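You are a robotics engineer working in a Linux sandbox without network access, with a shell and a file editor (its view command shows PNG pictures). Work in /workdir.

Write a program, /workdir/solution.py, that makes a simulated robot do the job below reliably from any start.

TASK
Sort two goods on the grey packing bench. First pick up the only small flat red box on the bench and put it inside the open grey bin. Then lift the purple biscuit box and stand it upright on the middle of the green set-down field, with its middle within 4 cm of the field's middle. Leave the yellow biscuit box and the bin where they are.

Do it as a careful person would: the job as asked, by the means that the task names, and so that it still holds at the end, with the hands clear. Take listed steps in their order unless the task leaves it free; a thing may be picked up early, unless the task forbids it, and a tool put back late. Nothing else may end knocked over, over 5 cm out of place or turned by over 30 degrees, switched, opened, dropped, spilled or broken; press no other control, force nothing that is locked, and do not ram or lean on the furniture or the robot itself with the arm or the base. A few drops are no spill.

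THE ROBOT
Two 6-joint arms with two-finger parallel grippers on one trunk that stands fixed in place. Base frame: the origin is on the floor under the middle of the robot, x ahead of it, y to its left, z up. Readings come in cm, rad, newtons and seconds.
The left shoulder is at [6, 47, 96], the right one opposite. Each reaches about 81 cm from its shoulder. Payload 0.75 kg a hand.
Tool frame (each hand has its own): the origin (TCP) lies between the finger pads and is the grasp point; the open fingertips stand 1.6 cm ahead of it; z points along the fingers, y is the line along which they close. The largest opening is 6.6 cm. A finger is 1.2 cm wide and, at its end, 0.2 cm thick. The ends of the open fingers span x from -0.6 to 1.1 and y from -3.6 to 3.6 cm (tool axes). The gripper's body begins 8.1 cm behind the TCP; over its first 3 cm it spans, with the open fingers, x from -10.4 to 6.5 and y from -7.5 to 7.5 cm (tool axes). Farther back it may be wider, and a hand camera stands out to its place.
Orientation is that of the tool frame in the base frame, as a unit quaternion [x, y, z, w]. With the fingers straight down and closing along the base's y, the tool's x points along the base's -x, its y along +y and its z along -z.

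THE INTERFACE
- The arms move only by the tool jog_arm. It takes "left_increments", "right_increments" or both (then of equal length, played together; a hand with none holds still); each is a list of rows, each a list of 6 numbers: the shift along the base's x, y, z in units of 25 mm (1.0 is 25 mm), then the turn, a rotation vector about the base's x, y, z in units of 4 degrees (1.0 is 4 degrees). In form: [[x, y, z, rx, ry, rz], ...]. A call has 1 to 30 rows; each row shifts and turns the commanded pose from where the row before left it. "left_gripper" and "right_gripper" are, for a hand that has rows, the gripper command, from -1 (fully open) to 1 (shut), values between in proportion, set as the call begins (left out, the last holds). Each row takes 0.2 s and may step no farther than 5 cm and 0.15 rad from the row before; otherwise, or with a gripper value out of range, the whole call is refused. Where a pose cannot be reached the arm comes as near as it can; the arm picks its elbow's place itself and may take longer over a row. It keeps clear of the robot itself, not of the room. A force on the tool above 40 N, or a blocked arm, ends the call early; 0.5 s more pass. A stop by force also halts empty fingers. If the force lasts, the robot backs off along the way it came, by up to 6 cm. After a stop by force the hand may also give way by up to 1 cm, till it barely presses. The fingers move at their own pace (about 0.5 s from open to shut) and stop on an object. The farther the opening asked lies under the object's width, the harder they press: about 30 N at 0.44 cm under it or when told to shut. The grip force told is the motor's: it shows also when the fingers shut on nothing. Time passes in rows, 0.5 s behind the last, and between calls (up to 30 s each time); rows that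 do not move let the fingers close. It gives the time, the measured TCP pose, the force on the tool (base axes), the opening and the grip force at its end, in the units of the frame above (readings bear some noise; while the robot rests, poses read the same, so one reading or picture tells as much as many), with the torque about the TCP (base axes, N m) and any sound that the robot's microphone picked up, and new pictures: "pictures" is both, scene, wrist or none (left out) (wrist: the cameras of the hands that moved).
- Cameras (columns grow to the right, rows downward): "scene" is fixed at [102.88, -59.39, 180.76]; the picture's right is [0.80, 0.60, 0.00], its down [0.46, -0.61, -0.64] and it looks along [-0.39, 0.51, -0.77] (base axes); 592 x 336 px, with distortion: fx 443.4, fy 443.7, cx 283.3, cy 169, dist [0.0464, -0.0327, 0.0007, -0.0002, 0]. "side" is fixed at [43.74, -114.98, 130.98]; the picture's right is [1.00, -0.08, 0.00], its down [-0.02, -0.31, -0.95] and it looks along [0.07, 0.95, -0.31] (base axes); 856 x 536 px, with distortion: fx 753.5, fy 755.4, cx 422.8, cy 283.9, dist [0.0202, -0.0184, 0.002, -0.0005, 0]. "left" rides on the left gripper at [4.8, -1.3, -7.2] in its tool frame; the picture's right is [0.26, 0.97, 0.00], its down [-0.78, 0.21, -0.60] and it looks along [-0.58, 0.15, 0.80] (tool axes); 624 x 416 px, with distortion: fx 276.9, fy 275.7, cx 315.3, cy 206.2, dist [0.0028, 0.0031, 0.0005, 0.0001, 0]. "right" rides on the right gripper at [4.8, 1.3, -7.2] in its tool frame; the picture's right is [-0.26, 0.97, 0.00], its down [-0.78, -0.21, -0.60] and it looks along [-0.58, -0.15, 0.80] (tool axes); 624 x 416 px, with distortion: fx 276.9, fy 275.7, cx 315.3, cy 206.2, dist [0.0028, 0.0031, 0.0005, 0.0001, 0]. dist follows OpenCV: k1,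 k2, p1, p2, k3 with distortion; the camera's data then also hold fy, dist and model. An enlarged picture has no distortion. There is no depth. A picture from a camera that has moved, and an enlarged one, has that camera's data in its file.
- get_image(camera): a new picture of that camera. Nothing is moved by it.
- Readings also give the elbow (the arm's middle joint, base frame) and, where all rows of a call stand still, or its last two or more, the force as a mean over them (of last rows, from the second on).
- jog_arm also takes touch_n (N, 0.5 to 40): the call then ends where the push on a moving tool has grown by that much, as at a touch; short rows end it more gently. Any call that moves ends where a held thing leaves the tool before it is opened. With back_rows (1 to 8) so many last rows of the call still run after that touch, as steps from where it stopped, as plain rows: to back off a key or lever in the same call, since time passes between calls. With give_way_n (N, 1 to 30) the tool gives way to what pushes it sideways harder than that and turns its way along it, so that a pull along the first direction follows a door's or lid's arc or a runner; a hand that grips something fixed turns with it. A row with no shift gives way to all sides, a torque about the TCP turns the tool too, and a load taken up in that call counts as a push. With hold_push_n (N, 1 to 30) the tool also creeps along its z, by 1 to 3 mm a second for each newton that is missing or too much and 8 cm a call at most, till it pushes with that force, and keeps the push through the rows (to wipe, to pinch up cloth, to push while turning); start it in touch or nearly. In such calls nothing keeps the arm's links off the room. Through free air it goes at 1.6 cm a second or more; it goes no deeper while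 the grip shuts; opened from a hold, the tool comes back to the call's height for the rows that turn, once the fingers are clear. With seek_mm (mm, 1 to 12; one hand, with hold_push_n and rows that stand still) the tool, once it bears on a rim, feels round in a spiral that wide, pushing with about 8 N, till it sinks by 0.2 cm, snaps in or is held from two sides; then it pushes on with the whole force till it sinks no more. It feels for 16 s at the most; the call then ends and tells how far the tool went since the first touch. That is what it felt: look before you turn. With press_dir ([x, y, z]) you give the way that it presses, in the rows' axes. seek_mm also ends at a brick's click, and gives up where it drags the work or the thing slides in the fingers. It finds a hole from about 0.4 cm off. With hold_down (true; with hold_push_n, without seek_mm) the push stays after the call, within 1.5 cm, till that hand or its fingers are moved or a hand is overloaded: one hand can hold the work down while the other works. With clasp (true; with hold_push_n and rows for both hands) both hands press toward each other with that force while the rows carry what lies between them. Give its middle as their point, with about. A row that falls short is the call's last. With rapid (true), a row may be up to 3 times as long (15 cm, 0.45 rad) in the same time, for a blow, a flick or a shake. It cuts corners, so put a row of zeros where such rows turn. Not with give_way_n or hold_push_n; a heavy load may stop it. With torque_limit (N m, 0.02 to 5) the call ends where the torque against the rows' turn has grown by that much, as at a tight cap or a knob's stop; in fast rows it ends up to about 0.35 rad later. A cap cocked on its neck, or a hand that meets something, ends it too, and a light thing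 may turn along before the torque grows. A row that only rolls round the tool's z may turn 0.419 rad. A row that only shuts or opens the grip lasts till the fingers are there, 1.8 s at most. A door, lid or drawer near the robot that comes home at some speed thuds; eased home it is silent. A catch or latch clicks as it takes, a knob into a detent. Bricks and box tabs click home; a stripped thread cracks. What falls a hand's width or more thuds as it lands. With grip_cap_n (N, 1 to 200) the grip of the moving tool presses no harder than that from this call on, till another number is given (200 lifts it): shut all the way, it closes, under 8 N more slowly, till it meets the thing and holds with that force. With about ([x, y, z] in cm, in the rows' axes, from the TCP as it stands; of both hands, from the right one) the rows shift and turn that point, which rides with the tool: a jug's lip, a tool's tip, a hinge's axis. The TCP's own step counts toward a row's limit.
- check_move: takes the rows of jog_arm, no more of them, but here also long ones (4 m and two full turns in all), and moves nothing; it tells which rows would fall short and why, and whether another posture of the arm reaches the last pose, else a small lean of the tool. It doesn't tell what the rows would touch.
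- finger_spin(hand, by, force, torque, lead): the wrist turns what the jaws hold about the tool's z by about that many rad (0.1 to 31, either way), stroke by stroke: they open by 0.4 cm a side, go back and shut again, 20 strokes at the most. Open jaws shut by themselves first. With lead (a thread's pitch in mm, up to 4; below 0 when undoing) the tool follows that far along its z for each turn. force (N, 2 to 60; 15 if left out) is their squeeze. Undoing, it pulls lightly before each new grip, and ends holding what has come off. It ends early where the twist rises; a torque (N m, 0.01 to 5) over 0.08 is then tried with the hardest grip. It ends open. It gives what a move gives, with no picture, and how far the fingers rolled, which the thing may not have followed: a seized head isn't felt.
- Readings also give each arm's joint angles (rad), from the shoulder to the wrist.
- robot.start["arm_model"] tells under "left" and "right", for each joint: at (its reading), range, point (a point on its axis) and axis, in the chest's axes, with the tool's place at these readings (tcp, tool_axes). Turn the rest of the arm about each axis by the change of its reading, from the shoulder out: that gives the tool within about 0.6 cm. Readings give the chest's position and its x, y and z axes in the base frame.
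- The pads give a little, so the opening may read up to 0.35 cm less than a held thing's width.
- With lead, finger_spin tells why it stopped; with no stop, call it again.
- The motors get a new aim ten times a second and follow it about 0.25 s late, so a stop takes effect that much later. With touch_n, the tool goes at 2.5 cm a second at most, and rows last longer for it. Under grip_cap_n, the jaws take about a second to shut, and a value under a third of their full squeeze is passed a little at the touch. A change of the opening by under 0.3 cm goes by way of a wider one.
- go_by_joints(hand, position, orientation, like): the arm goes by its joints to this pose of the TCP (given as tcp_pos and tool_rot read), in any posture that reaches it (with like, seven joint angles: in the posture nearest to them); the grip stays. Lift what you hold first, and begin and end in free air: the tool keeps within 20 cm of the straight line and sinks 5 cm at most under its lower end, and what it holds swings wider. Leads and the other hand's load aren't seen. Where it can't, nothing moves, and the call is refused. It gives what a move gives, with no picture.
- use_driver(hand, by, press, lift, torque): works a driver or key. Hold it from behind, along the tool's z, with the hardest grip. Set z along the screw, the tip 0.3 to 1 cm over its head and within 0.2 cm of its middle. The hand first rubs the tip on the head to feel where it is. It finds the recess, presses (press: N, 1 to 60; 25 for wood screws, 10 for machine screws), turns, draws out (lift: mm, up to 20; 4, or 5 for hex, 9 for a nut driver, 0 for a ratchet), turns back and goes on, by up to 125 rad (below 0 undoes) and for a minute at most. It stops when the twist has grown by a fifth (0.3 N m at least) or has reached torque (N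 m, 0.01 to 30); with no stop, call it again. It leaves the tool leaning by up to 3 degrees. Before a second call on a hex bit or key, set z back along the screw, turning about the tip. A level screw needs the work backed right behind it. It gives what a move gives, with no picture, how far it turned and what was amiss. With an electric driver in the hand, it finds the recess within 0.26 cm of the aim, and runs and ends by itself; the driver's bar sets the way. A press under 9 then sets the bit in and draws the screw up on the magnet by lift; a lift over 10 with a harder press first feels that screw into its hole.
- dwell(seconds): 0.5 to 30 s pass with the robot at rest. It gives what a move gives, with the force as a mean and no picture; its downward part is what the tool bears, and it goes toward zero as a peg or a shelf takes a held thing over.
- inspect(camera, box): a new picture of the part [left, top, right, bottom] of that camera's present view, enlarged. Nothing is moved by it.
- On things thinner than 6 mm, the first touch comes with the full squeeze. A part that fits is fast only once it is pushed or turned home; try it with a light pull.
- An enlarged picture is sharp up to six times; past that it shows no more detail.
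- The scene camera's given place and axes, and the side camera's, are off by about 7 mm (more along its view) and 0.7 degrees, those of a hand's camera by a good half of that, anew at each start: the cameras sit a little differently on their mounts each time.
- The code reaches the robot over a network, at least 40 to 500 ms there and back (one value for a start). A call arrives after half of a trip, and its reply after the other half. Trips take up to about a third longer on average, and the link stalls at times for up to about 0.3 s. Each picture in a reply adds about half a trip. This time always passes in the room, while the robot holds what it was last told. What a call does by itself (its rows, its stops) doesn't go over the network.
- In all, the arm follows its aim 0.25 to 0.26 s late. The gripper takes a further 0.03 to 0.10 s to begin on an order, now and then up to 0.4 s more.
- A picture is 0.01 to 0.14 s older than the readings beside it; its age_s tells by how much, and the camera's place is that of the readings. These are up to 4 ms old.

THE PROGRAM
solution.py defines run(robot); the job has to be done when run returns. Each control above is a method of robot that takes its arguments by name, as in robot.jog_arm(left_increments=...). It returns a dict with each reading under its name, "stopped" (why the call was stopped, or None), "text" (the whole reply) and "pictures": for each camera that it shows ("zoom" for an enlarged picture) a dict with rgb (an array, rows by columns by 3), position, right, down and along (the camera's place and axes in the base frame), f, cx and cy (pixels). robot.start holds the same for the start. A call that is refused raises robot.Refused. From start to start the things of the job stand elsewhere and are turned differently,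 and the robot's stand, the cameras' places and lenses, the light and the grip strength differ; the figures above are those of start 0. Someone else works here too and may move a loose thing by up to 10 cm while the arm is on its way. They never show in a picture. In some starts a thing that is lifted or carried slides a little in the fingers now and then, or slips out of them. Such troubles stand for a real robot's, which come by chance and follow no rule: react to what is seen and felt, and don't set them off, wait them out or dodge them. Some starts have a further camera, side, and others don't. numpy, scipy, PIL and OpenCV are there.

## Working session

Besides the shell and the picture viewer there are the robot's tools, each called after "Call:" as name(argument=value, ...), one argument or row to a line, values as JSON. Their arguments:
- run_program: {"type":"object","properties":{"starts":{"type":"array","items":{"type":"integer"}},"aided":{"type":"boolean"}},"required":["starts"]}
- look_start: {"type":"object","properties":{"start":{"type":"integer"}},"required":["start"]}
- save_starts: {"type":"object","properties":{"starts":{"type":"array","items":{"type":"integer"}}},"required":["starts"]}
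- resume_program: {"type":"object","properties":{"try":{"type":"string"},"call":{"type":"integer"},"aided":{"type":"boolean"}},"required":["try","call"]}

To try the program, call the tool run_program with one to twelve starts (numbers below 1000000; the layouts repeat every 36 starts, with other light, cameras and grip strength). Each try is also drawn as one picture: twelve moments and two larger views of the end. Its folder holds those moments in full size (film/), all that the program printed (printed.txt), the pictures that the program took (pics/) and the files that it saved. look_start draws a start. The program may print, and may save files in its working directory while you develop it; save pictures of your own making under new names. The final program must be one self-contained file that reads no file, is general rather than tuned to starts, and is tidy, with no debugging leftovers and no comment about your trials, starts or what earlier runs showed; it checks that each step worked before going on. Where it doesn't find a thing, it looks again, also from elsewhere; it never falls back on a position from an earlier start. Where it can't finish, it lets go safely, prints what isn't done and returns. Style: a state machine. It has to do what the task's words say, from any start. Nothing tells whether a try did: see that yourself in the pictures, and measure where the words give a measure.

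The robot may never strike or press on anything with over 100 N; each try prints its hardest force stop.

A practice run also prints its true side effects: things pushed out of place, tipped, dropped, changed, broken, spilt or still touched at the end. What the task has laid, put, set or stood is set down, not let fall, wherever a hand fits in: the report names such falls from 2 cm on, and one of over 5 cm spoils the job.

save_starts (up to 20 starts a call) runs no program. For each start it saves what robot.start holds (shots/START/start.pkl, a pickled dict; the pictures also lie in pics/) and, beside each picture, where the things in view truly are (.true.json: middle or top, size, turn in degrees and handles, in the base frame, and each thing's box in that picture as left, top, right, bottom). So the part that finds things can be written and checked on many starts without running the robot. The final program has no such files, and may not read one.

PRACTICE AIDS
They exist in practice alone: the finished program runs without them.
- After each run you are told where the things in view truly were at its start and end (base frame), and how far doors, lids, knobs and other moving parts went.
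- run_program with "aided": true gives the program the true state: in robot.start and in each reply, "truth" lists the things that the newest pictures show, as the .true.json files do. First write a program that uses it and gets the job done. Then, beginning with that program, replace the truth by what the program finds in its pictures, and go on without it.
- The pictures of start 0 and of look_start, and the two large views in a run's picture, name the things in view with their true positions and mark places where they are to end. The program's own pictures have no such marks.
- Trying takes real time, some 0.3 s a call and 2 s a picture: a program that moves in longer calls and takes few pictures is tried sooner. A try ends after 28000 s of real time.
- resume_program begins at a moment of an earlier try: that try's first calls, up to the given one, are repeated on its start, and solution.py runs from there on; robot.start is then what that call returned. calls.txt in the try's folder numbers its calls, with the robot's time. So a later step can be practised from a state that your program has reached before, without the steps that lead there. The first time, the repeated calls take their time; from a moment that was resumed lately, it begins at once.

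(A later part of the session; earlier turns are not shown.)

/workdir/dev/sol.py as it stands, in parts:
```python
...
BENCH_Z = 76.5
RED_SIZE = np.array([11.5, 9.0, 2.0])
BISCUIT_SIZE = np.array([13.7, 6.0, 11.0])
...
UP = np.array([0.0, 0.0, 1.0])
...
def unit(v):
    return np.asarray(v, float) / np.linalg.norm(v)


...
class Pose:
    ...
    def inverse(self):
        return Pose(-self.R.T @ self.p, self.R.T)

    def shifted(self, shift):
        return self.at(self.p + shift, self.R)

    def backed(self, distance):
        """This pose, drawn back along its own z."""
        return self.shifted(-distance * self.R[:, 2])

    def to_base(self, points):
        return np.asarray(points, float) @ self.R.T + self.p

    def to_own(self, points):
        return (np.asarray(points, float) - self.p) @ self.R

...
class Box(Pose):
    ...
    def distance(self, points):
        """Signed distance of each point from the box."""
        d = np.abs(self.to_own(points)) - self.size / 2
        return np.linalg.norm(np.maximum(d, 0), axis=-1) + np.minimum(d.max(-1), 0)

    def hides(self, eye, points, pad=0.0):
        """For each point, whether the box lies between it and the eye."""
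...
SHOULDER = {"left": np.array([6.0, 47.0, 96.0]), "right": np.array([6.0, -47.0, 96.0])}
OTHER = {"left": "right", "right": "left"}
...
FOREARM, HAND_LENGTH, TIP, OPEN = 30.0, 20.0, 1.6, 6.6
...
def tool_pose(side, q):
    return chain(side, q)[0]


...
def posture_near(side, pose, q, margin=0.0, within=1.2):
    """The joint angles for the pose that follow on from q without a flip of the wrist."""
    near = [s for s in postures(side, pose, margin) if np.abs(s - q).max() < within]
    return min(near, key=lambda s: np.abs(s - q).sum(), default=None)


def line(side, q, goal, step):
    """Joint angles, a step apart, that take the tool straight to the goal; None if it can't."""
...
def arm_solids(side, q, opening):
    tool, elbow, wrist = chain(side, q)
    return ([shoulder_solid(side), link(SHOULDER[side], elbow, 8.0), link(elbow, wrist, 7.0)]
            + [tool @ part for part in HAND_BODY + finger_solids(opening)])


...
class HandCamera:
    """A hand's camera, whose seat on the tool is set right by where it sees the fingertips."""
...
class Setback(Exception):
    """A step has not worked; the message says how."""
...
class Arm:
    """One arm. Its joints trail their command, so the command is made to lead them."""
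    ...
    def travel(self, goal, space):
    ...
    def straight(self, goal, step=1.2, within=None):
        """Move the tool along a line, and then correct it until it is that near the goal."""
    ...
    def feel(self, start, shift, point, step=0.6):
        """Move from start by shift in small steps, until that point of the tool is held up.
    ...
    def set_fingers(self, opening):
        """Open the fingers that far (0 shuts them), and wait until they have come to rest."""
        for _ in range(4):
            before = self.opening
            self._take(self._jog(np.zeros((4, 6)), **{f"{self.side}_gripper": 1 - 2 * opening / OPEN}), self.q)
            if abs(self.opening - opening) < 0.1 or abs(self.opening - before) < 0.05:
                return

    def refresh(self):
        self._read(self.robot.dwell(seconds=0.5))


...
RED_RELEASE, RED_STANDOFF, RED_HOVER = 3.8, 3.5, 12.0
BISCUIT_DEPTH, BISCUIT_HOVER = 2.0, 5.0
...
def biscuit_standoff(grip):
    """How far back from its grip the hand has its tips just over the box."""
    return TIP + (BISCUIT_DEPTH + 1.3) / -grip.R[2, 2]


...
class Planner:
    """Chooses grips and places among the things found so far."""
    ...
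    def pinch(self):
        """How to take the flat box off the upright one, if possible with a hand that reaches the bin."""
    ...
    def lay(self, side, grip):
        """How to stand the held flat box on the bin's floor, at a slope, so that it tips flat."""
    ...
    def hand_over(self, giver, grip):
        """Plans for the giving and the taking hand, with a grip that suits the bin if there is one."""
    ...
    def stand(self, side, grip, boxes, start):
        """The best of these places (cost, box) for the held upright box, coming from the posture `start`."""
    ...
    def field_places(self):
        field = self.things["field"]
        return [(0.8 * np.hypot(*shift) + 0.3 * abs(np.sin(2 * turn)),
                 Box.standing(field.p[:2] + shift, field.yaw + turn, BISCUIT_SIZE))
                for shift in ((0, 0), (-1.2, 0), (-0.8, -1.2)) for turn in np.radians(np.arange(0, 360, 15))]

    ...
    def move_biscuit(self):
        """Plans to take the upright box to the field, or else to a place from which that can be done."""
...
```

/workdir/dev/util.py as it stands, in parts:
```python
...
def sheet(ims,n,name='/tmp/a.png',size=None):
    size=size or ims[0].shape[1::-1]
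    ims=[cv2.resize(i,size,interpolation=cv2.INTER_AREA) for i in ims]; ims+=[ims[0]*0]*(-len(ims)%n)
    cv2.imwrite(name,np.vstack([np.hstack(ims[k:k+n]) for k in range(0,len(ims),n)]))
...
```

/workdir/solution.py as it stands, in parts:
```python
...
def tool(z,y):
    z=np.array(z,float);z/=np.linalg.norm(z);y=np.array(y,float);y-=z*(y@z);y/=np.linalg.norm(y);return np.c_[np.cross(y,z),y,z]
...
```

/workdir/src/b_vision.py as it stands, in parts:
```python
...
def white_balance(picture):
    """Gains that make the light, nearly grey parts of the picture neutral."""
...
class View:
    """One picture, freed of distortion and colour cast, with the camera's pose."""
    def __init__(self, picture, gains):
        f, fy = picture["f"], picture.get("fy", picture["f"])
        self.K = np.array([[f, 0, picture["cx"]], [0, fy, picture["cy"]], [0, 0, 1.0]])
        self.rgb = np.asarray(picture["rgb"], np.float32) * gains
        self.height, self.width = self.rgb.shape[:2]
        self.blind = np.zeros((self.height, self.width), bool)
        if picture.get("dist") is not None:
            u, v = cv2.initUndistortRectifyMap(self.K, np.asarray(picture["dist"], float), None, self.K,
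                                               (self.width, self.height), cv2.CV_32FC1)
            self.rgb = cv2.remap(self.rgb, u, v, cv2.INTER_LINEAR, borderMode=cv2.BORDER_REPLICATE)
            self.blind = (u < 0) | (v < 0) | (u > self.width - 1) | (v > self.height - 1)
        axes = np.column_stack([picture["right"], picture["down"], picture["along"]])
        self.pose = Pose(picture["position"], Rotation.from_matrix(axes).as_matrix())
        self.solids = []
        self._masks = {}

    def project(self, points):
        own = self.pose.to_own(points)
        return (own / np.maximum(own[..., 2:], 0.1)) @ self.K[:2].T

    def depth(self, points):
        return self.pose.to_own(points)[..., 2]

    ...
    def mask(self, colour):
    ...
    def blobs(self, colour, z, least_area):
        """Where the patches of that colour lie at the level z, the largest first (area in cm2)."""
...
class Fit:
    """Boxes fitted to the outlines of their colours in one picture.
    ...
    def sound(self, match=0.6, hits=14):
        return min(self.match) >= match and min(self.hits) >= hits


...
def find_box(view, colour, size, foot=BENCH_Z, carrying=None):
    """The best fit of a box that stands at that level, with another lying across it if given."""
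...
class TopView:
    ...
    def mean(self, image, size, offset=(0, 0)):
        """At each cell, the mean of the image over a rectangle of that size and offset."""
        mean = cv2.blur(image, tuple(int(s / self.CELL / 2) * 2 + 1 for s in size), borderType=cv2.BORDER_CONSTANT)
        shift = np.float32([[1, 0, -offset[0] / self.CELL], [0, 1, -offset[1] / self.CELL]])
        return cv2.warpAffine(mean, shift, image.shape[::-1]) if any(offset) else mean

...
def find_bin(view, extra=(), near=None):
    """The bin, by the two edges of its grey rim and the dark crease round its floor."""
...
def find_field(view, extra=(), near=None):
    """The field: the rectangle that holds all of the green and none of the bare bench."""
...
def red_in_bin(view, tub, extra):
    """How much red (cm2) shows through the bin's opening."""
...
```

```bash
cd /workdir && cat > src/f_job.py <<'E'
# --------------------------------------------------------------- the state machine

COLOUR = {"red": "red", "biscuit": "purple"}
GRIP_WIDTH = {"red": (1.3, 2.8), "biscuit": (5.3, 6.35)}
FIELD_TOLERANCE, MOST_SETBACKS, MOST_STEPS = 2.6, 12, 70
Held = namedtuple("Held", "name side grip")


def rest_posture(side, outward):
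    return np.array([outward * np.sign(SHOULDER[side][1]), -0.45, 1.75, 0.0, 1.75, 0.0])


class Job:
    """Each state is a method that does one step and returns the name of the next state."""

    def __init__(self, robot):
        self.robot = robot
        pictures = robot.start["pictures"]
        self.arms = {side: Arm(robot, side) for side in SHOULDER}
        self.cameras = {side: HandCamera(pictures[side], arm.tool) for side, arm in self.arms.items()}
        self.fixed = {name: View(pictures[name], white_balance(pictures[name]))
                      for name in ("scene", "side") if name in pictures}
        self.things, self.held, self.destination = {}, None, None
        self.planner = Planner(self.things, self.arms, self.cameras)
        self.drift = np.zeros(3)
        self.red_done = self.biscuit_done = False
        self.setbacks = 0

    def run(self):
        state = "survey"
        for _ in range(MOST_STEPS):
            if state == "done" or self.setbacks > MOST_SETBACKS:
                break
            try:
                state = getattr(self, state)()
            except (Setback, self.robot.Refused) as trouble:
                print(f"{state}: {trouble}")
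                self.setbacks += 1
                self.planner.variety = min(0.4 * (self.setbacks - 1), 2.0)
                state = "recover"
        if state == "done":
            print("The red box is in the bin and the purple box stands on the field.")
        else:
            self.give_up()

    # ---- looking

    def hand_view(self, side):
        arm = self.arms[side]
        view = self.cameras[side].view(self.robot.get_image(camera=side)["pictures"][side], arm.tool, arm.opening)
        other = self.arms[OTHER[side]]
        view.solids = arm_solids(other.side, other.q, other.opening)
        return view

    def fixed_view(self, name, around=None, half=16.0):
        """A fixed camera's picture, enlarged around a place if one is given; None if that is out of view."""
        whole = self.fixed[name]
        if around is None:
            picture = self.robot.get_image(camera=name)["pictures"][name]
        else:
            centre = whole.project(around - self.drift)
            pixels = whole.K[0, 0] * half / whole.depth(around)
            box = np.clip([centre - pixels, centre + pixels], 0, [whole.width, whole.height]).astype(int)
            if (box[1] - box[0]).min() < max(pixels * 0.7, 8):
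                return None
            picture = self.robot.inspect(camera=name, box=box.ravel().tolist())["pictures"]["zoom"]
        view = View(picture, whole.gains)
        view.pose = view.pose.shifted(self.drift)
        view.solids = [solid for arm in self.arms.values() for solid in arm_solids(arm.side, arm.q, arm.opening)]
        return view

    def views(self):
        """Pictures of the bench from one place after another, each with its camera's name."""
        for name in self.fixed:
            yield name, self.fixed_view(name)
        for side, inward in itertools.product(("left", "right"), (0.45, 0.9)):
            self.arms[side].travel(rest_posture(side, -inward) + [0, 0.45, -0.45, 0, 0, 0], self.planner.space(side))
            yield side, self.hand_view(side)
            self.park(side)

    def standing(self):
        return [box for name, box in self.things.items() if name in ("red", "biscuit", "yellow")]

    def seek_goods(self, name, view):
        """The upright box, with the flat one on it if that is still there."""
        places = view.blobs("purple", BENCH_Z + BISCUIT_SIZE[2] / 2, 12)
        if places and name in self.fixed:
            view = self.fixed_view(name, places[0] + UP) or view
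        fit = None if self.red_done else find_box(view, "purple", BISCUIT_SIZE, carrying=("red", RED_SIZE))
        fit = fit or find_box(view, "purple", BISCUIT_SIZE)
        return dict(zip(("biscuit", "red"), fit.boxes)) if fit else {}

    def seek(self, name, view, found):
        """Add to `found` what this picture shows of the things that are still missing."""
        if "biscuit" not in found:
            found.update(self.seek_goods(name, view))
        if "yellow" not in found:
            for place in view.blobs("yellow", BENCH_Z + BISCUIT_SIZE[2] / 2, 45)[:1]:
                if place[0] > 30:
                    found["yellow"] = Box.standing(place, 0, [14.0, 14.0, BISCUIT_SIZE[2]])
        in_front = [box for key, box in found.items() if key in ("red", "biscuit")]
        if "bin" not in found:
            tub, quality = find_bin(view, in_front)
            if quality > 0.62:
                found["bin"] = tub
        if "field" not in found:
            field, quality = find_field(view, in_front + [found[key] for key in found.keys() & {"bin"}])
            if quality > 0.2:
                found["field"] = field
        if "red" not in found and "bin" in found and red_in_bin(view, found["bin"], in_front) > 10:
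            self.red_done = True

    def refit(self, side, names, boxes, first):
        """The boxes as the hand's camera sees them now, starting from where they are thought to be."""
        view = self.hand_view(side)
        loose = self.held is not None
        if first:
            starts = [3.5 * s * view.pose.R[:, k] for s, k in ((0, 0), (1, 0), (-1, 0), (1, 1), (-1, 1))]
            spread = (2.5, 2.5, 2.5, 0.1, 0.1, 0.2) if loose else (2.5, 2.5, 1.5, 0.06, 0.06, 0.1)
        else:
            starts, spread = [np.zeros(3)], (0.8, 0.8, 0.8, 0.03, 0.03, 0.04)
        view.solids = []
        fits = [Fit(view, [box.shifted(start) for box in boxes], [COLOUR[name] for name in names], spread,
                    own_spread=(0.3, 0.3, 0.03), search=3.5 if first else 1.5) for start in starts]
        fit = max(fits, key=lambda fit: np.dot(fit.match, np.sqrt(fit.hits)))
        if fit.match[0] < 0.5 or fit.hits[0] < 14:
            raise Setback(f"the {side} hand does not see the {COLOUR[names[0]]} box where it should be")
        return fit.boxes

    def offset_from(self, goal):
        """By how much the held box must shift to be over the goal, as a fixed camera sees it."""
        name, side, grip = self.held
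        box = self.arms[side].tool @ grip.inverse() @ Box(np.zeros(3), np.eye(3), goal.size)
        for camera in self.fixed:
            view = self.fixed_view(camera, box.p, 15.0)
            if view:
                fits = [Fit(view, [box.shifted(3.0 * s * view.pose.R[:, k])], [COLOUR[name]],
                            (3.0, 3.0, 1.0, 0.08, 0.08, 0.08), search=4.0)
                        for s, k in ((0, 0), (1, 0), (-1, 0), (1, 1), (-1, 1))]
                fit = max(fits, key=lambda fit: fit.match[0] * np.sqrt(fit.hits[0]))
                if fit.sound(0.55):
                    return (box.p - fit.box.p) * [1, 1, 0]
        return np.zeros(3)

    def check_bin(self):
        """Look whether the bin is still where it was; True if it is, or if it can't be seen."""
        tub = self.things["bin"]
        view = self.fixed_view("scene")
        name, side, grip = self.held
        carried = self.arms[side].tool @ grip.inverse() @ Box(np.zeros(3), np.eye(3), RED_SIZE + 2)
        seen, quality = find_bin(view, self.standing() + [carried], near=tub.p)
        moved = np.linalg.norm(seen.p - tub.p) + 12 * abs(np.sin(seen.yaw - tub.yaw))
        if quality > 0.62 and moved > 2.0:
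            self.things["bin"] = seen
            return False
        return True

    # ---- moves shared by several states

    def park(self, side):
        """Draw the arm aside, to where it hides the least from the scene camera."""
        grid = np.array(list(itertools.product(range(24, 80, 5), range(-38, 48, 5), (BENCH_Z, BENCH_Z + 12))))
        eye = self.fixed["scene"].pose.p

        def hidden(outward):
            solids = arm_solids(side, rest_posture(side, outward), OPEN)
            return np.any([solid.hides(eye, grid, 2.0) for solid in solids], axis=0).mean() + 0.01 * outward

        self.arms[side].travel(rest_posture(side, min((0.3, 0.8, 1.4), key=hidden)), self.planner.space(side))

    def carrying_space(self):
        name, side, grip = self.held
        load = grip.inverse() @ Box(np.zeros(3), np.eye(3), RED_SIZE if name == "red" else BISCUIT_SIZE)
        return self.planner.space(side, opening=self.arms[side].opening, load=load)

    def holds(self, side, name):
        return GRIP_WIDTH[name][0] < self.arms[side].opening < GRIP_WIDTH[name][1]

    def check_hold(self):
        if not self.holds(self.held.side, self.held.name):
            raise Setback(f"the {COLOUR[self.held.name]} box is no longer in the hand")

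    def line_up(self, plan, names, standoff, within):
        """Bring the open hand to its standoff from the grip, by its own camera. Returns the grip's pose."""
        arm, boxes = self.arms[plan.side], [plan.box] + [self.things[name] for name in names[1:]]
        space = self.planner.space(plan.side)
        look = self.planner.look(plan, space)
        if look is None:
            raise Setback("there is no room to look at the box")
        if arm.opening < OPEN - 0.1:
            arm.set_fingers(OPEN)
        arm.travel(look.q, space)
        boxes = self.refit(plan.side, names, boxes, first=True)
        if self.held is None:
            shift = (boxes[0].p - plan.box.p) * [1, 1, 0]
            self.drift = self.drift + shift
            self.things.update({name: box.shifted(shift) for name, box in self.things.items()})
        for _ in range(4):
            arm.straight((boxes[0] @ plan.grip).backed(standoff), within=0.7 * within)
            boxes = self.refit(plan.side, names, boxes, first=False)
            goal = boxes[0] @ plan.grip
            if abs(goal.to_own(arm.tool.to_base([0, 0, TIP]))[1]) < within:
                return goal
        raise Setback("the hand does not come into line with the box")

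    def take_hold(self, name, plan):
        arm = self.arms[plan.side]
        arm.set_fingers(0)
        if not self.holds(plan.side, name):
            raise Setback(f"the fingers did not close on the {COLOUR[name]} box")
        self.held = Held(name, plan.side, plan.grip)
        self.things.pop(name, None)

    def lift(self, height):
        arm = self.arms[self.held.side]
        arm.straight(arm.tool.shifted(height * UP), within=1.0)
        self.check_hold()

    def set_down(self, plan, hover):
        """Carry the held box over its place, line it up there, and lower it until it bears."""
        arm, pose = self.arms[plan.side], plan.box @ plan.grip
        arm.travel(posture_near(plan.side, pose.shifted(hover * UP), plan.q), self.carrying_space())
        self.check_hold()
        if self.held.name == "red" and not self.check_bin():
            raise Setback("the bin has been moved")
        pose = pose.shifted(self.offset_from(plan.box))
        arm.straight(pose.shifted((hover - 1) * UP), within=0.4)
        self.check_hold()
        corners = plan.box.corners()
        foot = (plan.box @ plan.grip).to_own(corners[corners[:, 2] < corners[:, 2].min() + 0.1].mean(0))
        lowered = arm.feel(pose.shifted((hover - 1) * UP), -(hover + 2.5) * UP, foot)
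        if lowered is None or lowered < hover - 4.5:
            raise Setback("the box does not come to rest where it should")

    # ---- states

    def survey(self):
        for side in self.arms:
            self.park(side)
            self.hand_view(side)
        found = {name: self.things[name] for name in self.things.keys() & {"field"}}
        for name, view in self.views():
            self.seek(name, view, found)
            if {"biscuit", "bin", "field"} <= found.keys() and (self.red_done or "red" in found):
                break
        else:
            self.things.update(found)
            raise Setback("not all things can be found")
        self.things.pop("red", None)
        self.things.update(found)
        self.biscuit_done = np.linalg.norm((found["biscuit"].p - found["field"].p)[:2]) < FIELD_TOLERANCE
        if not self.red_done:
            return "pinch_red"
        return "done" if self.biscuit_done else "grip_biscuit"

    def pinch_red(self):
        plan = self.planner.pinch()
        if plan is None:
            raise Setback("no hand reaches the red box")
        goal = self.line_up(plan, ["red", "biscuit"], RED_STANDOFF, 0.6)
        self.arms[plan.side].straight(goal.shifted(0.3 * UP), step=0.8, within=0.2)
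        self.take_hold("red", plan)
        self.lift(6.0)
        return "route_red"

    def route_red(self):
        """Decide whether the hand that has the red box can lay it into the bin itself."""
        self.check_bin()
        own = self.planner.lay(self.held.side, self.held.grip)
        self.destination = own
        if own and own.cost < 3.5:
            return "lay_red"
        plans = self.planner.hand_over(self.held.side, self.held.grip)
        if plans and (own is None or plans[1].cost + 2.5 < own.cost):
            self.destination = plans
            return "pass_red"
        if own is None:
            raise Setback("no hand reaches into the bin")
        return "lay_red"

    def pass_red(self):
        give, take = self.destination
        giver, taker = self.arms[give.side], self.arms[take.side]
        giver.travel(give.q, self.carrying_space())
        self.check_hold()
        self.things["red"] = box = giver.tool @ give.grip.inverse() @ Box(np.zeros(3), np.eye(3), RED_SIZE)
        try:
            goal = self.line_up(take._replace(box=box), ["red"], RED_STANDOFF + 0.8, 0.6)
        finally:
            del self.things["red"]
        taker.straight(goal, step=0.8, within=0.2)
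        self.take_hold("red", take)
        giver.set_fingers(OPEN)
        giver.straight(giver.tool.backed(7.0))
        self.check_hold()
        self.park(give.side)
        return "route_red"

    def lay_red(self):
        plan = self.destination
        arm = self.arms[plan.side]
        self.set_down(plan, RED_HOVER)
        arm.set_fingers(RED_RELEASE)
        self.held = None
        arm.straight(arm.tool.backed(5.0), step=0.5)
        self.draw_up(arm, 9.0)
        arm.set_fingers(OPEN)
        return "survey"

    def grip_biscuit(self):
        plans = self.planner.move_biscuit()
        if plans is None:
            raise Setback("no hand can take the purple box to the field")
        take, self.destination = plans
        arm, standoff = self.arms[take.side], biscuit_standoff(take.grip)
        goal = self.line_up(take, ["biscuit"], standoff, 0.12)
        if arm.feel(goal.backed(standoff), standoff * goal.R[:, 2], [0, 0, TIP], step=0.9) is not None:
            raise Setback("a finger has met the purple box")
        self.take_hold("biscuit", take)
        self.lift(BISCUIT_HOVER)
        return "stand_biscuit"

    def stand_biscuit(self):
        plan = self.destination
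        arm = self.arms[plan.side]
        places = [(0.0, plan.box)] if plan.box.distance(self.things["field"].p) > 6 else self.planner.field_places()
        plan = self.planner.stand(plan.side, plan.grip, places, arm.q) or plan
        self.set_down(plan, BISCUIT_HOVER)
        arm.set_fingers(OPEN)
        self.held = None
        self.things["biscuit"] = arm.tool @ plan.grip.inverse() @ Box(np.zeros(3), np.eye(3), BISCUIT_SIZE)
        arm.straight(arm.tool.backed(biscuit_standoff(plan.grip) + 1.5), step=0.6)
        return "survey"

    def draw_up(self, arm, height):
        """Raise the hand by up to that height, drawing it in where the arm is too short."""
        inward = unit((SHOULDER[arm.side] - arm.tool.p) * [1, 1, 0])
        for share, pull in itertools.product((1.0, 0.5), (0.0, 0.3)):
            goal = arm.tool.shifted(share * height * (UP + pull * inward))
            if line(arm.side, arm.q, goal, 1.2):
                return arm.straight(goal)

    def recover(self):
        for arm in self.arms.values():
            arm.refresh()
        if self.held and not self.holds(self.held.side, self.held.name):
            self.held = None
        for arm in self.arms.values():
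            if self.held and self.held.side == arm.side:
                continue
            if arm.opening < OPEN - 0.1:
                arm.set_fingers(OPEN)
            if arm.tool.p[2] < 109 and line(arm.side, arm.q, arm.tool.backed(6.0), 1.2):
                arm.straight(arm.tool.backed(6.0))
            self.park(arm.side)
        if self.held is None:
            return "survey"
        arm = self.arms[self.held.side]
        if arm.tool.p[2] < 96:
            self.draw_up(arm, 96 - arm.tool.p[2])
        return "route_red" if self.held.name == "red" else "stand_biscuit"

    def give_up(self):
        print("Not done")


def run(robot):
    Job(robot).run()
E
sed -i 's/        self.rgb = np.asarray(picture\["rgb"\], np.float32) \* gains/        self.gains, self.rgb = gains, np.asarray(picture["rgb"], np.float32) * gains/' src/b_vision.py
cat > dev/z_dev.py <<'E'


# ---- development wrapper (not part of the final program)
import pickle as _pk, traceback as _tb, time as _tm
_LOG=[]; _NOW=[0.0]; _PIC=[0]; _FITS=[]
np.set_printoptions(precision=2,suppress=True,linewidth=200)
class _Rec:
    def __init__(s,robot): s._r=robot; s.start=robot.start; s.Refused=robot.Refused; s.n=0
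    def __getattr__(s,k):
        def call(**kw):
            try: r=getattr(s._r,k)(**kw)
            except s.Refused as e:
                _LOG.append((k,kw,str(e))); raise
            _LOG.append((k,kw,r)); _NOW[0]=r.get('time',_NOW[0])
            if r.get('stopped') or 'out of reach' in r['text']: print('   !!',k,r.get('stopped'),r['text'][:300].replace('\n',' '))
            return r
        return call
def _wrap(cls,name,after,before=None):
    f=getattr(cls,name)
    def g(self,*a,**k):
        if before: before(self,*a,**k)
        r=f(self,*a,**k)
        if after: after(self,r,*a,**k)
        return r
    setattr(cls,name,g)
def _fol(s,r,path):
    rep=_LOG[-1][2]; g=tool_pose(s.side,path[-1])
    print('   #%d %.0f %s n%d at'%(len(_LOG),_NOW[0],s.side[0],len(path)),s.tool.p,'err',s.tool.p-g.p,'dq',np.rint((s.q-path[-1])*1000).astype(int),'way',''.join('-+'[w] for w in s.way),'F',rep[s.side+'_ft_force'],'o',s.opening)
_wrap(Arm,'follow',_fol)
_wrap(Arm,'set_fingers',lambda s,r,o:print('   #%d fingers'%len(_LOG),s.side,o,s.opening,_LOG[-1][2][s.side+'_grip_force']))
_wrap(Arm,'_swing',lambda s,r,g:print('   swing',s.side,np.rint((s.q-g)*1000).astype(int)))
_wrap(Arm,'feel',lambda s,r,*a,**k:print('  feel',r))
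_wrap(Fit,'__init__',lambda s,r,*a,**k:_FITS.append(s))
def _bx(b): return '%s yaw %.0f tilt %.1f'%(b.p,np.degrees(b.yaw),np.degrees(np.arccos(min(1,abs(b.R[2,2])))))
def _refit(s,r,side,names,boxes,first):
    f=[f for f in _FITS if f.boxes is r][0]
    print('  refit #%d'%len(_LOG),side,names,_bx(r[0]),'d',r[0].p-boxes[0].p,'match',np.array(f.match),f.hits,'mount',s.cameras[side].mount.p-s.cameras[side].given.p)
_wrap(Job,'refit',_refit)
_wrap(Job,'offset_from',lambda s,r,*a:print('  offset #%d'%len(_LOG),r,[(round(f.match[0],2),f.hits[0]) for f in _FITS[-5:]]))
for _n in ('find_bin','find_field'):
    def _mk(f,n):
        def g(*a,**k):
            r=f(*a,**k); print('  %s #%d'%(n,len(_LOG)),_bx(r[0]),'q %.2f'%r[1]); return r
        return g
    globals()[_n]=_mk(globals()[_n],_n)
_wrap(Job,'seek_goods',lambda s,r,n,v:print('  goods #%d'%len(_LOG),n,{k:_bx(b) for k,b in r.items()}))
_STATES=[]
for _n in [n for n in ('survey','pinch_red','route_red','pass_red','lay_red','grip_biscuit','stand_biscuit','recover','give_up') if hasattr(Job,n)]:
    _wrap(Job,_n,None,(lambda n:lambda s,*a:(print('STATE',n,'#%d t=%.0f'%(len(_LOG),_NOW[0])),_STATES.append(n)))(_n))
def run(robot):
    import io,contextlib
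    rec=_Rec(robot); buf=io.StringIO()
    with contextlib.redirect_stdout(buf):
        try: Job(rec).run()
        except Exception: _tb.print_exc(file=buf)
    open('trace.txt','w').write(buf.getvalue())
    _pk.dump((dict(robot.start),_LOG),open('log.pkl','wb'))
    print('\n'.join([l for l in buf.getvalue().splitlines() if not l.startswith((' ','STATE'))][-8:]))
    print(' '.join(n[:2]+n.partition('_')[2][:1] for n in _STATES),'t=%.0f'%_NOW[0])
E
cat > dev/build.sh <<'E'
cd /workdir; cat src/*.py > dev/sol.py; cat dev/sol.py dev/z_dev.py > dev/soldev.py
E
sh dev/build.sh; cp dev/soldev.py solution.py; python -c "import solution"; wc -l dev/sol.py
```

```text
1435 dev/sol.py
```

Call:
run_program(
  starts=[1],
)

```text
start 1: the program ran to its end; ended at 313 s after 186 calls; force stops 5, the hardest at 40 N; side effects: biscuit box was dragged, not carried; picture: runs/009_start1/film.png
truly, at the start (base frame, cm): small red box middle [47.1, -20.8, 88.5], turned -131.0 degrees; grey order bin middle [47.9, 9.3, 81.2], turned 175.0 degrees; biscuit box middle [47.1, -20.8, 82.0], turned 139.0 degrees; green set-down field top [59.5, -18.0, 76.5], turned -90.0 degrees
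truly, at the end (base frame, cm): small red box middle [47.4, 4.2, 78.0], turned -97.0 degrees; grey order bin middle [47.9, 9.3, 81.2], turned 175.0 degrees; biscuit box middle [46.4, -15.2, 82.0], turned 139.0 degrees; green set-down field top [59.5, -18.0, 76.5], turned -90.0 degrees; shipping box lid middle [79.2, -18.0, 85.3], turned to -0.0 degrees (shut 0.0, open 112.0); shipping box middle [79.5, -18.0, 80.7], turned -90.0 degrees
truly, parts that move: start button slides from 0 (shut) to 5 (open) mm: -0 at the start, -0 to -0 on the way, -0 at the end; stop button slides from 0 (shut) to 5 (open) mm: -0 at the start, -0 to -0 on the way, -0 at the end; jog button slides from 0 (shut) to 5 (open) mm: -0 at the start, -0 to -0 on the way, -0 at the end; reset button slides from 0 (shut) to 5 (open) mm: -0 at the start, -0 to -0 on the way, -0 at the end; shipping box lid turns from 0 (shut) to 112 (open) degrees: -0 at the start, -0 to -0 on the way, -0 at the end; main switch turns from 0 (shut) to 90 (open) degrees: 90 at the start, 90 to 90 on the way, 90 at the end
recover: the right arm was stopped: stopped in row 3 (right hand): the force on the tool passed its limit at 40 N (the readings are from after the stop); the commanded pose is now the measured one
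grip_biscuit: the right hand does not see the purple box where it should be
recover: the right arm was stopped: stopped in row 3 (right hand): the force on the tool passed its limit at 40 N (the readings are from after the stop); the commanded pose is now the measured one
grip_biscuit: the right hand does not see the purple box where it should be
recover: the right arm was stopped: stopped in row 4 (right hand): the force on the tool passed its limit at 40 N (the readings are from after the stop); the commanded pose is now the measured one
grip_biscuit: the right hand does not see the purple box where it should be
recover: the right arm was stopped: stopped in row 4 (right hand): the force on the tool passed its limit at 40 N (the readings are from after the stop); the commanded pose is now the measured one
Not done
su pir ror par re ror par ror lar su grb re su grb re su grb re re su grb re re su grb re re su grb re re su grb re giu t=312
```

```bash
cd /workdir && cut -c1-190 runs/009_start1/trace.txt | head -125
```

```text
STATE survey #0 t=0
   #1 5 l n19 at [ 27.85  53.87 114.61] err [-0.17  0.06  0.9 ] dq [ 19  -2 -29 -17  22  16] way +-++++ F [9.6, 2.7, 10.0] o 6.59
   #3 8 r n12 at [ 28.1 -53.6 114.2] err [0.08 0.21 0.49] dq [ -4   3 -19  16  13  -3] way --+++- F [11.5, -1.7, 8.9] o 6.58
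  goods #6 scene {}
  find_bin #6 [47.94  8.61 81.25] yaw 85 tilt 0.0 q 0.92
  find_field #6 [ 60.  -19.2  76.5] yaw 90 tilt 0.0 q 0.92
  goods #8 side {}
   #9 17 l n9 at [ 39.27  31.54 115.1 ] err [0.23 0.5  0.99] dq [ 14   2 -36   2  23   3] way -+-+-- F [-13.6, 5.4, -12.5] o 6.59
  goods #10 left {}
   #11 21 l n10 at [ 28.3   53.27 113.79] err [ 0.28 -0.54  0.08] dq [ -2   1  -3 -28  -3   9] way +-+--- F [10.0, 1.5, 10.7] o 6.59
   #12 24 l n13 at [ 28.65  18.3  114.29] err [-0.16  0.04  0.18] dq [-1 -5  0 -3  2 -9] way -+-++- F [-9.4, 12.2, -12.7] o 6.59
  goods #13 left {'biscuit': '[ 45.27 -22.87  82.  ] yaw -39 tilt 0.0', 'red': '[ 45.87 -22.19  88.5 ] yaw 52 tilt 0.0'}
STATE pinch_red #13 t=24
   #14 33 r n26 at [ 36.16 -33.43  93.7 ] err [-0.83  0.29  0.2 ] dq [  6 -21  28   1   0  12] way ++++-- F [3.5, -2.8, 5.9] o 6.58
  refit #15 right ['red', 'biscuit'] [ 46.55 -17.73  90.06] yaw 53 tilt 3.9 d [0.67 4.46 1.56] match [0.88 0.96] [65, 43] mount [-0.52  0.23  0.71]
   #16 36 r n9 at [ 40.41 -25.4   88.77] err [-0.35 -0.1  -0.64] dq [  2   3  14   6 -14  -3] way ++-++- F [-7.2, -3.8, 10.9] o 6.58
   #17 37 r n1 at [ 41.02 -25.23  90.01] err [0.26 0.07 0.59] dq [  5 -11  -4  13   4   7] way ----++ F [-3.7, -3.0, -10.1] o 6.58
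   #18 37 r n1 at [ 40.68 -25.15  89.41] err [-0.08  0.15 -0.  ] dq [ 4 -1  0  0 -2  0] way -++--- F [5.7, 3.1, 5.0] o 6.58
  refit #19 right ['red', 'biscuit'] [ 47.18 -17.95  89.63] yaw 53 tilt 1.9 d [ 0.64 -0.22 -0.43] match [0.82 0.91] [75, 32] mount [-0.52  0.23  0.71]
   #20 39 r n5 at [ 43.52 -22.81  89.76] err [-0.04 -0.03  0.03] dq [-1  2  1 -1  6 -4] way +--+-+ F [-5.5, -3.8, -12.2] o 6.58
   #22 fingers right 0 1.93 23.7
   #23 44 r n6 at [ 43.65 -22.58  96.01] err [0.   0.1  0.13] dq [ 4 -5 -1  4 -6 -1] way +-+--+ F [10.5, 3.4, -14.1] o 1.93
STATE route_red #23 t=44
  find_bin #24 [48.61 13.07 81.25] yaw 86 tilt 0.0 q 0.94
STATE pass_red #24 t=44
   #25 50 r n6 at [ 36.04 -20.02  99.91] err [ 0.09 -0.07 -0.09] dq [-2 -2  0 -2 -9  0] way ----++ F [-2.9, 1.2, -11.1] o 1.91
   #26 55 l n19 at [ 38.7    0.85 103.73] err [-1.15 -0.18 -1.02] dq [-18 -17  41  15 -26 -16] way +++--+ F [4.4, -2.7, 5.0] o 6.59
  refit #27 left ['red'] [ 40.55 -13.68 101.64] yaw 80 tilt 5.2 d [3.43 0.39 1.78] match [0.56] [57] mount [-0.28 -0.14  0.17]
   #28 57 l n7 at [41.14 -5.55 99.18] err [-0.97 -0.34 -1.73] dq [-18   0  43  -4 -23  -8] way -+--+- F [-15.1, 14.5, 3.6] o 6.59
   #29 58 l n2 at [ 42.03  -5.16 100.24] err [-0.08  0.05 -0.67] dq [-1  3 12  1 -5  4] way ++-+++ F [-13.2, 9.9, 3.5] o 6.59
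   #30 59 l n1 at [ 42.08  -5.19 102.14] err [-0.03  0.02  1.23] dq [ -1 -18  -2  -4  -2   1] way +---+- F [-2.7, 0.9, -7.1] o 6.59
   #31 60 l n2 at [ 41.83  -5.04 100.61] err [-0.28  0.17 -0.3 ] dq [-1 -6 20 -1  2  7] way +++++- F [4.3, -3.0, 5.1] o 6.59
pass_red: the left hand does not see the red box where it should be
STATE recover #32 t=60
   #35 64 l n6 at [ 43.17   0.93 100.08] err [ 0.18 -0.    0.13] dq [ 2  3 -8 -1  1 -6] way +-++++ F [16.8, -12.6, -7.0] o 6.59
   #36 69 l n23 at [ 28.25  54.35 114.61] err [0.23 0.53 0.9 ] dq [ 23  21 -47  -5  27  12] way +-+++- F [9.5, 2.1, 9.0] o 6.59
STATE route_red #36 t=69
  find_bin #37 [48.61 13.07 81.25] yaw 86 tilt 0.0 q 0.94
STATE pass_red #37 t=69
   #38 78 l n22 at [ 40.1    0.93 104.98] err [ 0.17 -0.06 -0.26] dq [  2  10 -11   7   3  -2] way -+---+ F [-13.1, 11.2, 0.7] o 6.59
  refit #39 left ['red'] [ 40.54 -15.57 102.02] yaw 78 tilt 6.3 d [ 3.32 -1.45  1.76] match [0.63] [62] mount [-0.28 -0.14  0.17]
   #40 81 l n8 at [ 42.23  -7.04 101.08] err [-0.09  0.12 -0.03] dq [ -1  -8  18  -9  -2 -12] way -+---- F [-16.4, 16.0, 3.3] o 6.59
  refit #41 left ['red'] [ 40.55 -15.51 101.54] yaw 78 tilt 5.7 d [ 0.01  0.06 -0.48] match [0.66] [69] mount [-0.28 -0.14  0.17]
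   #42 83 l n6 at [ 41.44 -11.3  101.02] err [-0.01 -0.02 -0.1 ] dq [ 0  1 -2  5  0  4] way -+-+-- F [-17.8, 19.8, 2.5] o 6.59
   #44 fingers left 0 1.87 23.7
   #45 fingers right 6.6 6.58 0.1
   #46 89 r n6 at [ 34.85 -27.06 100.61] err [-0.14 -0.06  0.05] dq [-3 -3  4 -3  4 13] way --+-++ F [13.6, 2.4, -8.6] o 6.58
   #47 94 r n21 at [ 28.23 -54.23 114.17] err [ 0.21 -0.42  0.46] dq [-16  15 -27   2  13 -28] way ----++ F [2.3, 0.1, -9.0] o 6.58
STATE route_red #47 t=94
  find_bin #48 [49.01 13.04 81.25] yaw 86 tilt 0.0 q 0.88
STATE lay_red #48 t=94
   #49 99 l n14 at [ 47.02   9.86 105.95] err [-0.59 -0.47  0.25] dq [-17 -19  23   5 -26  -7] way +-+++- F [19.4, -11.5, 2.9] o 1.88
   #50 100 l n3 at [48.53  9.9  97.65] err [ 0.19 -0.02  0.17] dq [-1  0 -7  7 -3  8] way ++--++ F [-21.7, 10.3, -5.4] o 1.88
  find_bin #51 [49.01 13.04 81.25] yaw 86 tilt 0.0 q 0.73
  offset #53 [-0.54 -5.12  0.  ] [(0.82, 64), (0.82, 63), (0.1, 9), (0.95, 73), (0.11, 9)]
   #54 103 l n5 at [48.05  5.14 96.21] err [ 0.25  0.35 -0.27] dq [ 5 -2 10  6 -9  3] way -+-+-- F [-19.1, 14.8, -3.9] o 1.88
   #55 104 l n1 at [47.97  4.72 96.48] err [ 0.17 -0.08  0.01] dq [-1  2 -4  4 -6 -6] way -+--+- F [-21.7, 14.8, -5.1] o 1.88
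   #56 105 l n1 at [47.4   4.9  95.51] err [-0.4   0.11 -0.39] dq [-2 -1 11  1  7 -1] way +++--+ F [3.5, -3.3, 4.8] o 1.88
   #57 106 l n1 at [47.72  4.85 95.07] err [-0.08  0.05 -0.24] dq [ 1  1  7 -5 -2  7] way +++--+ F [4.2, -3.4, 5.3] o 1.88
   #58 106 l n1 at [47.84  4.81 94.93] err [0.04 0.01 0.2 ] dq [ 1 -3  0 -2  0 -2] way -++--+ F [5.8, -2.4, 6.6] o 1.88
   #59 107 l n1 at [47.81  4.83 94.14] err [ 0.01  0.03 -0.01] dq [ 1 -2  5 -4 -3  1] way -++--+ F [4.7, -2.3, 6.0] o 1.88
   #60 108 l n1 at [47.81  4.83 93.56] err [ 0.01  0.04 -0.01] dq [ 1  3 -6  2  8 -2] way -++--+ F [3.1, -1.6, 5.1] o 1.88
   #61 109 l n1 at [47.76  4.76 92.96] err [-0.05 -0.04 -0.04] dq [-2  0 -1  4  0 -1] way -++--+ F [6.4, -3.8, 5.1] o 1.88
   #62 109 l n1 at [47.8   4.72 92.51] err [-0.   -0.08  0.09] dq [-1 -1  1 -2 -3  0] way +++--+ F [4.7, -3.6, 5.0] o 1.88
   #63 110 l n1 at [47.8   4.83 91.72] err [-0.    0.04 -0.12] dq [ 1  1  2 -3 -1  3] way +++--+ F [-4.4, 2.0, 2.2] o 1.88
   #64 111 l n1 at [47.9   4.84 91.43] err [0.1  0.05 0.17] dq [ 1 -2 -2  3  1 -1] way -++--+ F [6.0, -2.5, 5.7] o 1.88
   #65 112 l n1 at [47.76  4.82 90.48] err [-0.04  0.03 -0.2 ] dq [-1  0  6  1 -6  2] way -++--+ F [5.2, -2.9, 5.6] o 1.88
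   #66 112 l n1 at [47.75  4.75 90.26] err [-0.05 -0.04  0.16] dq [-1 -2 -2  1  3  0] way +++--+ F [2.1, -1.6, 5.3] o 1.88
   #67 113 l n1 at [47.78  4.81 89.44] err [-0.02  0.01 -0.08] dq [ 1  3 -2 -3  4  3] way +++--+ F [1.9, -1.8, 4.9] o 1.88
   #68 114 l n1 at [47.89  4.78 89.  ] err [ 0.09 -0.01  0.06] dq [ 1  1 -3 -1  0 -1] way -++--+ F [5.4, -1.5, 5.3] o 1.88
   #69 115 l n1 at [47.72  4.75 88.35] err [-0.09 -0.04 -0.01] dq [-1 -2  5 -4 -3  4] way -++--+ F [5.5, -2.6, 4.8] o 1.88
   #70 116 l n1 at [47.71  4.79 87.8 ] err [-0.09 -0.    0.02] dq [-1 -1  0  2  3 -5] way +++--+ F [3.4, -3.3, 4.4] o 1.88
   #71 116 l n1 at [47.85  4.84 87.16] err [ 0.05  0.05 -0.04] dq [ 1  3 -5  4  5 -1] way +++--+ F [1.5, -1.4, 4.5] o 1.88
   #72 117 l n1 at [47.77  4.78 86.63] err [-0.03 -0.02  0.02] dq [-2 -4  6  2 -8  1] way -++--+ F [5.6, -2.0, 6.2] o 1.88
   #73 118 l n1 at [47.83  4.71 86.42] err [ 0.02 -0.09  0.38] dq [  1  -6   2 -11   0   1] way ++---+ F [-12.9, 9.0, 5.6] o 1.88
   #74 119 l n1 at [47.96  4.76 86.38] err [ 0.15 -0.03  0.35] dq [  3  -5   2 -13  -3   4] way -+-+-- F [-7.8, 6.6, 7.4] o 1.88
   #75 120 l n1 at [48.07  4.66 86.47] err [ 0.12 -0.11  0.08] dq [ 0  0  0 -7 -7 11] way -+-+-- F [2.4, 0.3, 3.7] o 1.88
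  feel 10.027567168481328
   #76 fingers left 3.8 3.78 0.1
   #77 124 l n10 at [48.48  7.69 91.04] err [ 0.19 -0.18  0.74] dq [-1 -9 -7 -2 -2  1] way +-++++ F [17.9, -11.6, -4.9] o 3.78
   #78 126 l n8 at [48.68  7.73 99.89] err [ 0.2   0.04 -0.15] dq [ 2  7 -8  3  3 -8] way +--++- F [-2.9, 1.1, -9.8] o 3.78
   #79 fingers left 6.6 6.59 0.0
STATE survey #79 t=127
   #80 132 l n19 at [ 28.33  54.02 114.75] err [0.31 0.21 1.04] dq [ 12  19 -50  -9  28   2] way +-++++ F [9.8, 2.2, 8.4] o 6.59
  goods #84 scene {}
  find_bin #84 [48.72 12.96 81.25] yaw 85 tilt 0.0 q 0.75
  goods #86 side {}
   #87 139 l n9 at [ 39.43  31.45 114.25] err [0.39 0.41 0.14] dq [ 12  26 -38   5  37  -2] way -+-+-- F [-13.7, 6.8, -10.9] o 6.59
  goods #88 left {}
   #89 142 l n10 at [ 28.12  53.63 114.42] err [ 0.1  -0.18  0.71] dq [  5  -2 -22 -16   9   9] way +-+--+ F [9.2, 2.1, 10.9] o 6.59
   #90 145 l n13 at [ 28.96  17.95 114.23] err [ 0.15 -0.31  0.13] dq [ -2   3  -7   0 -10  -2] way -+-+-- F [-8.8, 11.1, -12.5] o 6.59
  goods #91 left {}
   #92 149 l n13 at [ 27.96  53.58 113.57] err [-0.06 -0.23 -0.14] dq [-7 -2  6 -2  1 -3] way +-++++ F [10.0, 2.0, 8.0] o 6.59
   #93 151 r n9 at [ 39.41 -31.91 113.5 ] err [ 0.37 -0.87 -0.61] dq [-22   9   9  -7   4   7] way ++---+ F [-14.4, -7.5, -10.6] o 6.58
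  goods #94 right {'biscuit': '[ 46.38 -24.38  82.  ] yaw -40 tilt 0.0'}
STATE grip_biscuit #94 t=151
   #95 157 r n17 at [ 45.23 -22.93  99.12] err [-0.05  0.52  0.59] dq [  7   7 -33   9  27 -19] way +++--- F [1.6, 2.4, 6.3] o 6.58
  refit #96 right ['biscuit'] [ 48.22 -22.57  81.97] yaw -41 tilt 2.1 d [ 1.85  1.81 -0.03] match [0.64] [72] mount [-0.52  0.23  0.71]
   #97 160 r n9 at [ 44.78 -18.98  90.49] err [0.19 0.24 0.47] dq [ -2  -8  -6   4  -6 -15] way ++---+ F [-10.5, -13.4, 1.0] o 6.58
   #98 161 r n1 at [ 44.35 -19.56  89.9 ] err [-0.25 -0.35 -0.11] dq [ 1 -2 10 -5  9  6] way +++-++ F [2.7, 0.9, 5.0] o 6.58
   #99 162 r n1 at [ 44.49 -19.07  89.88] err [-0.11  0.15 -0.13] dq [  3   3  -1   1   0 -10] way -+-+-- F [-12.0, -13.4, 0.1] o 6.58
   #100 162 r n1 at [ 44.48 -18.91  90.23] err [-0.12  0.31  0.22] dq [ 5 -6  1  1 -5 -8] way --+--+ F [14.2, 16.6, -2.8] o 6.58
grip_biscuit: the right hand does not see the purple box where it should be
STATE recover #101 t=162
   #104 166 r n5 at [ 42.12 -16.89  95.3 ] err [ 0.02 -0.04 -0.13] dq [ 1  6 -4 -3  7  4] way +--++- F [0.2, -1.9, -10.0] o 6.58
   #105 172 r n20 at [ 28.4  -54.25 114.06] err [ 0.38 -0.44  0.35] dq [ -9   0 -10  -5 -19   7] way --++++ F [11.4, -3.9, 8.0] o 6.58
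STATE survey #105 t=172
  goods #109 scene {}
  find_bin #109 [50.49 14.81 81.25] yaw 85 tilt 0.0 q 0.75
  goods #111 side {'biscuit': '[49.93 -8.85 82.  ] yaw 140 tilt 0.0'}
STATE grip_biscuit #111 t=172
   #112 183 r n27 at [42.09 -2.2  91.64] err [ 0.09  0.05 -0.22] dq [  8 -23  62 -26 -44  25] way ++---+ F [-16.3, -31.5, -4.0] o 6.58
grip_biscuit: the right hand does not see the purple box where it should be
STATE recover #113 t=183
   #116 192 r n28 at [ 25.28 -53.01 116.93] err [ 0.03 -0.06 -0.02] dq [-7  5 -3  5  4 -3] way --+++- F [9.4, -2.1, 8.4] o 6.58
   #117 193 r n2 at [ 27.94 -54.01 112.86] err [-0.08 -0.2  -0.86] dq [-21  22  11  14  13 -26] way +++--+ F [0.0, -1.1, 6.3] o 6.58
STATE survey #117 t=193
  goods #121 scene {}
  find_bin #121 [50.53 15.21 81.25] yaw 85 tilt 0.0 q 0.75
  goods #123 side {'biscuit': '[49.93 -8.85 82.  ] yaw 140 tilt 0.0'}
STATE grip_biscuit #123 t=193
   #124 206 r n28 at [41.3  -1.57 92.29] err [-0.72  0.67  0.43] dq [ 21 -28  43 -11 -30  33] way ++---+ F [-10.6, -20.2, -0.6] o 6.58
grip_biscuit: the right hand does not see the purple box where it should be
STATE recover #125 t=206
   !! jog_arm stopped in row 3 (right hand): the force on the tool passed its limit at 40 N (the readings are from after the stop); the commanded pose is now the measured one time: 209.6 lef
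```

View /workdir/runs/009_start1/film.png

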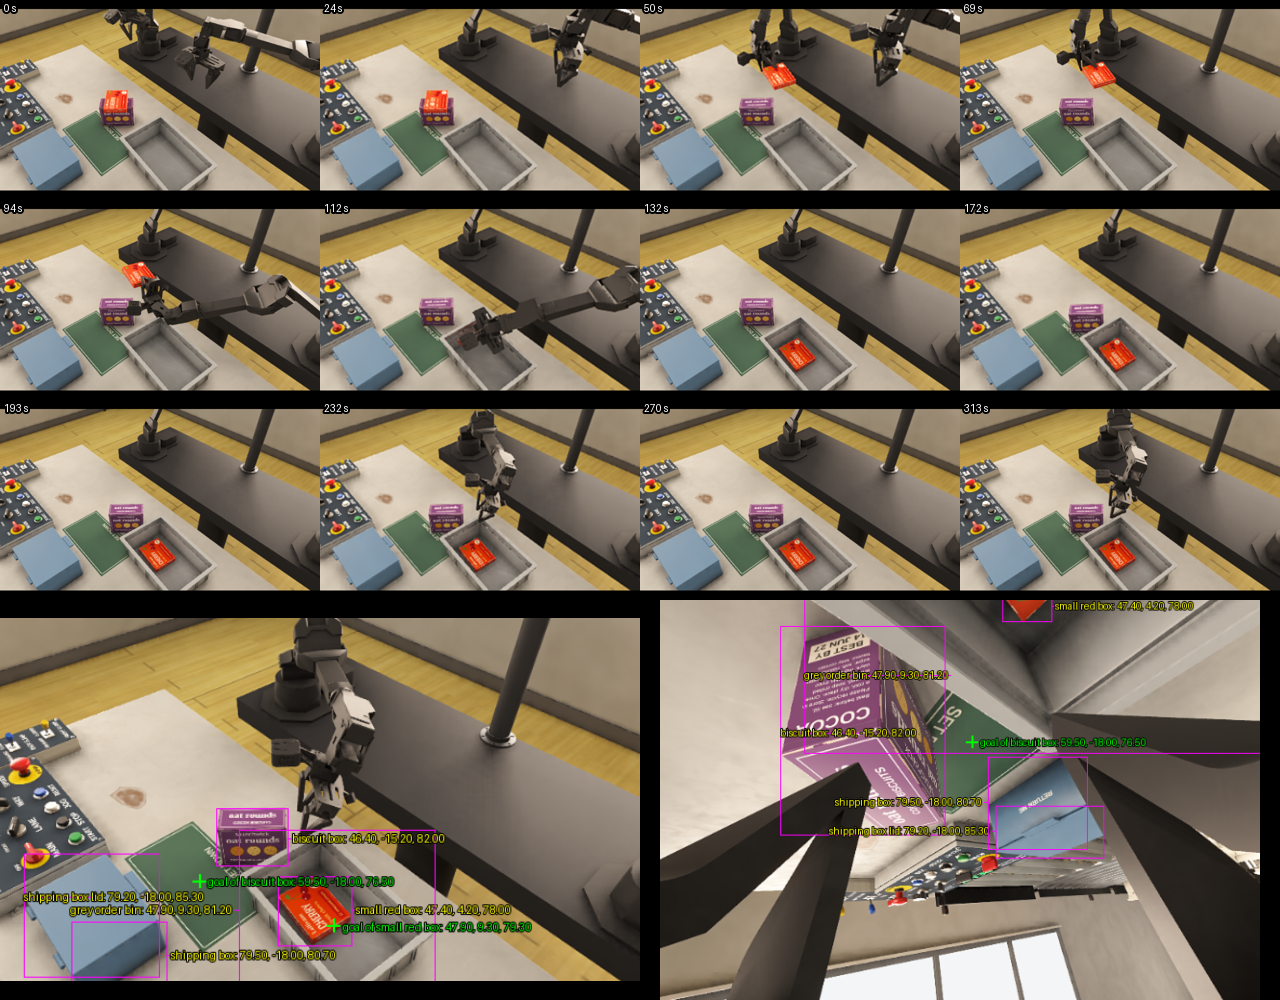

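```bash
cd /workdir/dev && cat >> util.py <<'E'
def runlog(name):
    d=glob.glob(f'/workdir/runs/{name}*')[0]
    return pickle.load(open(d+'/log.pkl','rb'))
def pic(L,n):
    return list(L[1][n-1][2]['pictures'].items())[0]
def bgr(v): return np.clip(v.rgb[...,::-1],0,255).astype(np.uint8).copy()
def cam_of(L,n): return L[1][n-1][1]['camera']
def raw_view(L,n): return View(pic(L,n)[1],white_balance(L[0]['pictures'][cam_of(L,n)]))
E
cat > /tmp/s.py <<'E'
import sys; sys.path.insert(0,'/workdir/dev')
from util import *
L=runlog('009')
ims=[]
for n in (6,84,96,101,27,32):
    v=raw_view(L,n); im=bgr(v); 
    for c,col in (('purple',(0,255,0)),('red',(255,255,0))):
        cs,_=cv2.findContours(v.mask(c).astype(np.uint8),cv2.RETR_LIST,cv2.CHAIN_APPROX_NONE); cv2.drawContours(im,cs,-1,col,1)
    print(n,im.shape,v.gains); ims.append(im)
sheet(ims,2,size=(700,430))
E
python /tmp/s.py
```

```text
6 (335, 592, 3) [1.0106952 1.        1.0575917]
84 (335, 592, 3) [1.0106952 1.        1.0575917]
96 (416, 624, 3) [0.93367344 1.         1.1066667 ]
101 (416, 624, 3) [0.93367344 1.         1.1066667 ]
27 (416, 624, 3) [0.9137056 1.        1.11875  ]
32 (416, 624, 3) [0.9137056 1.        1.11875  ]
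```

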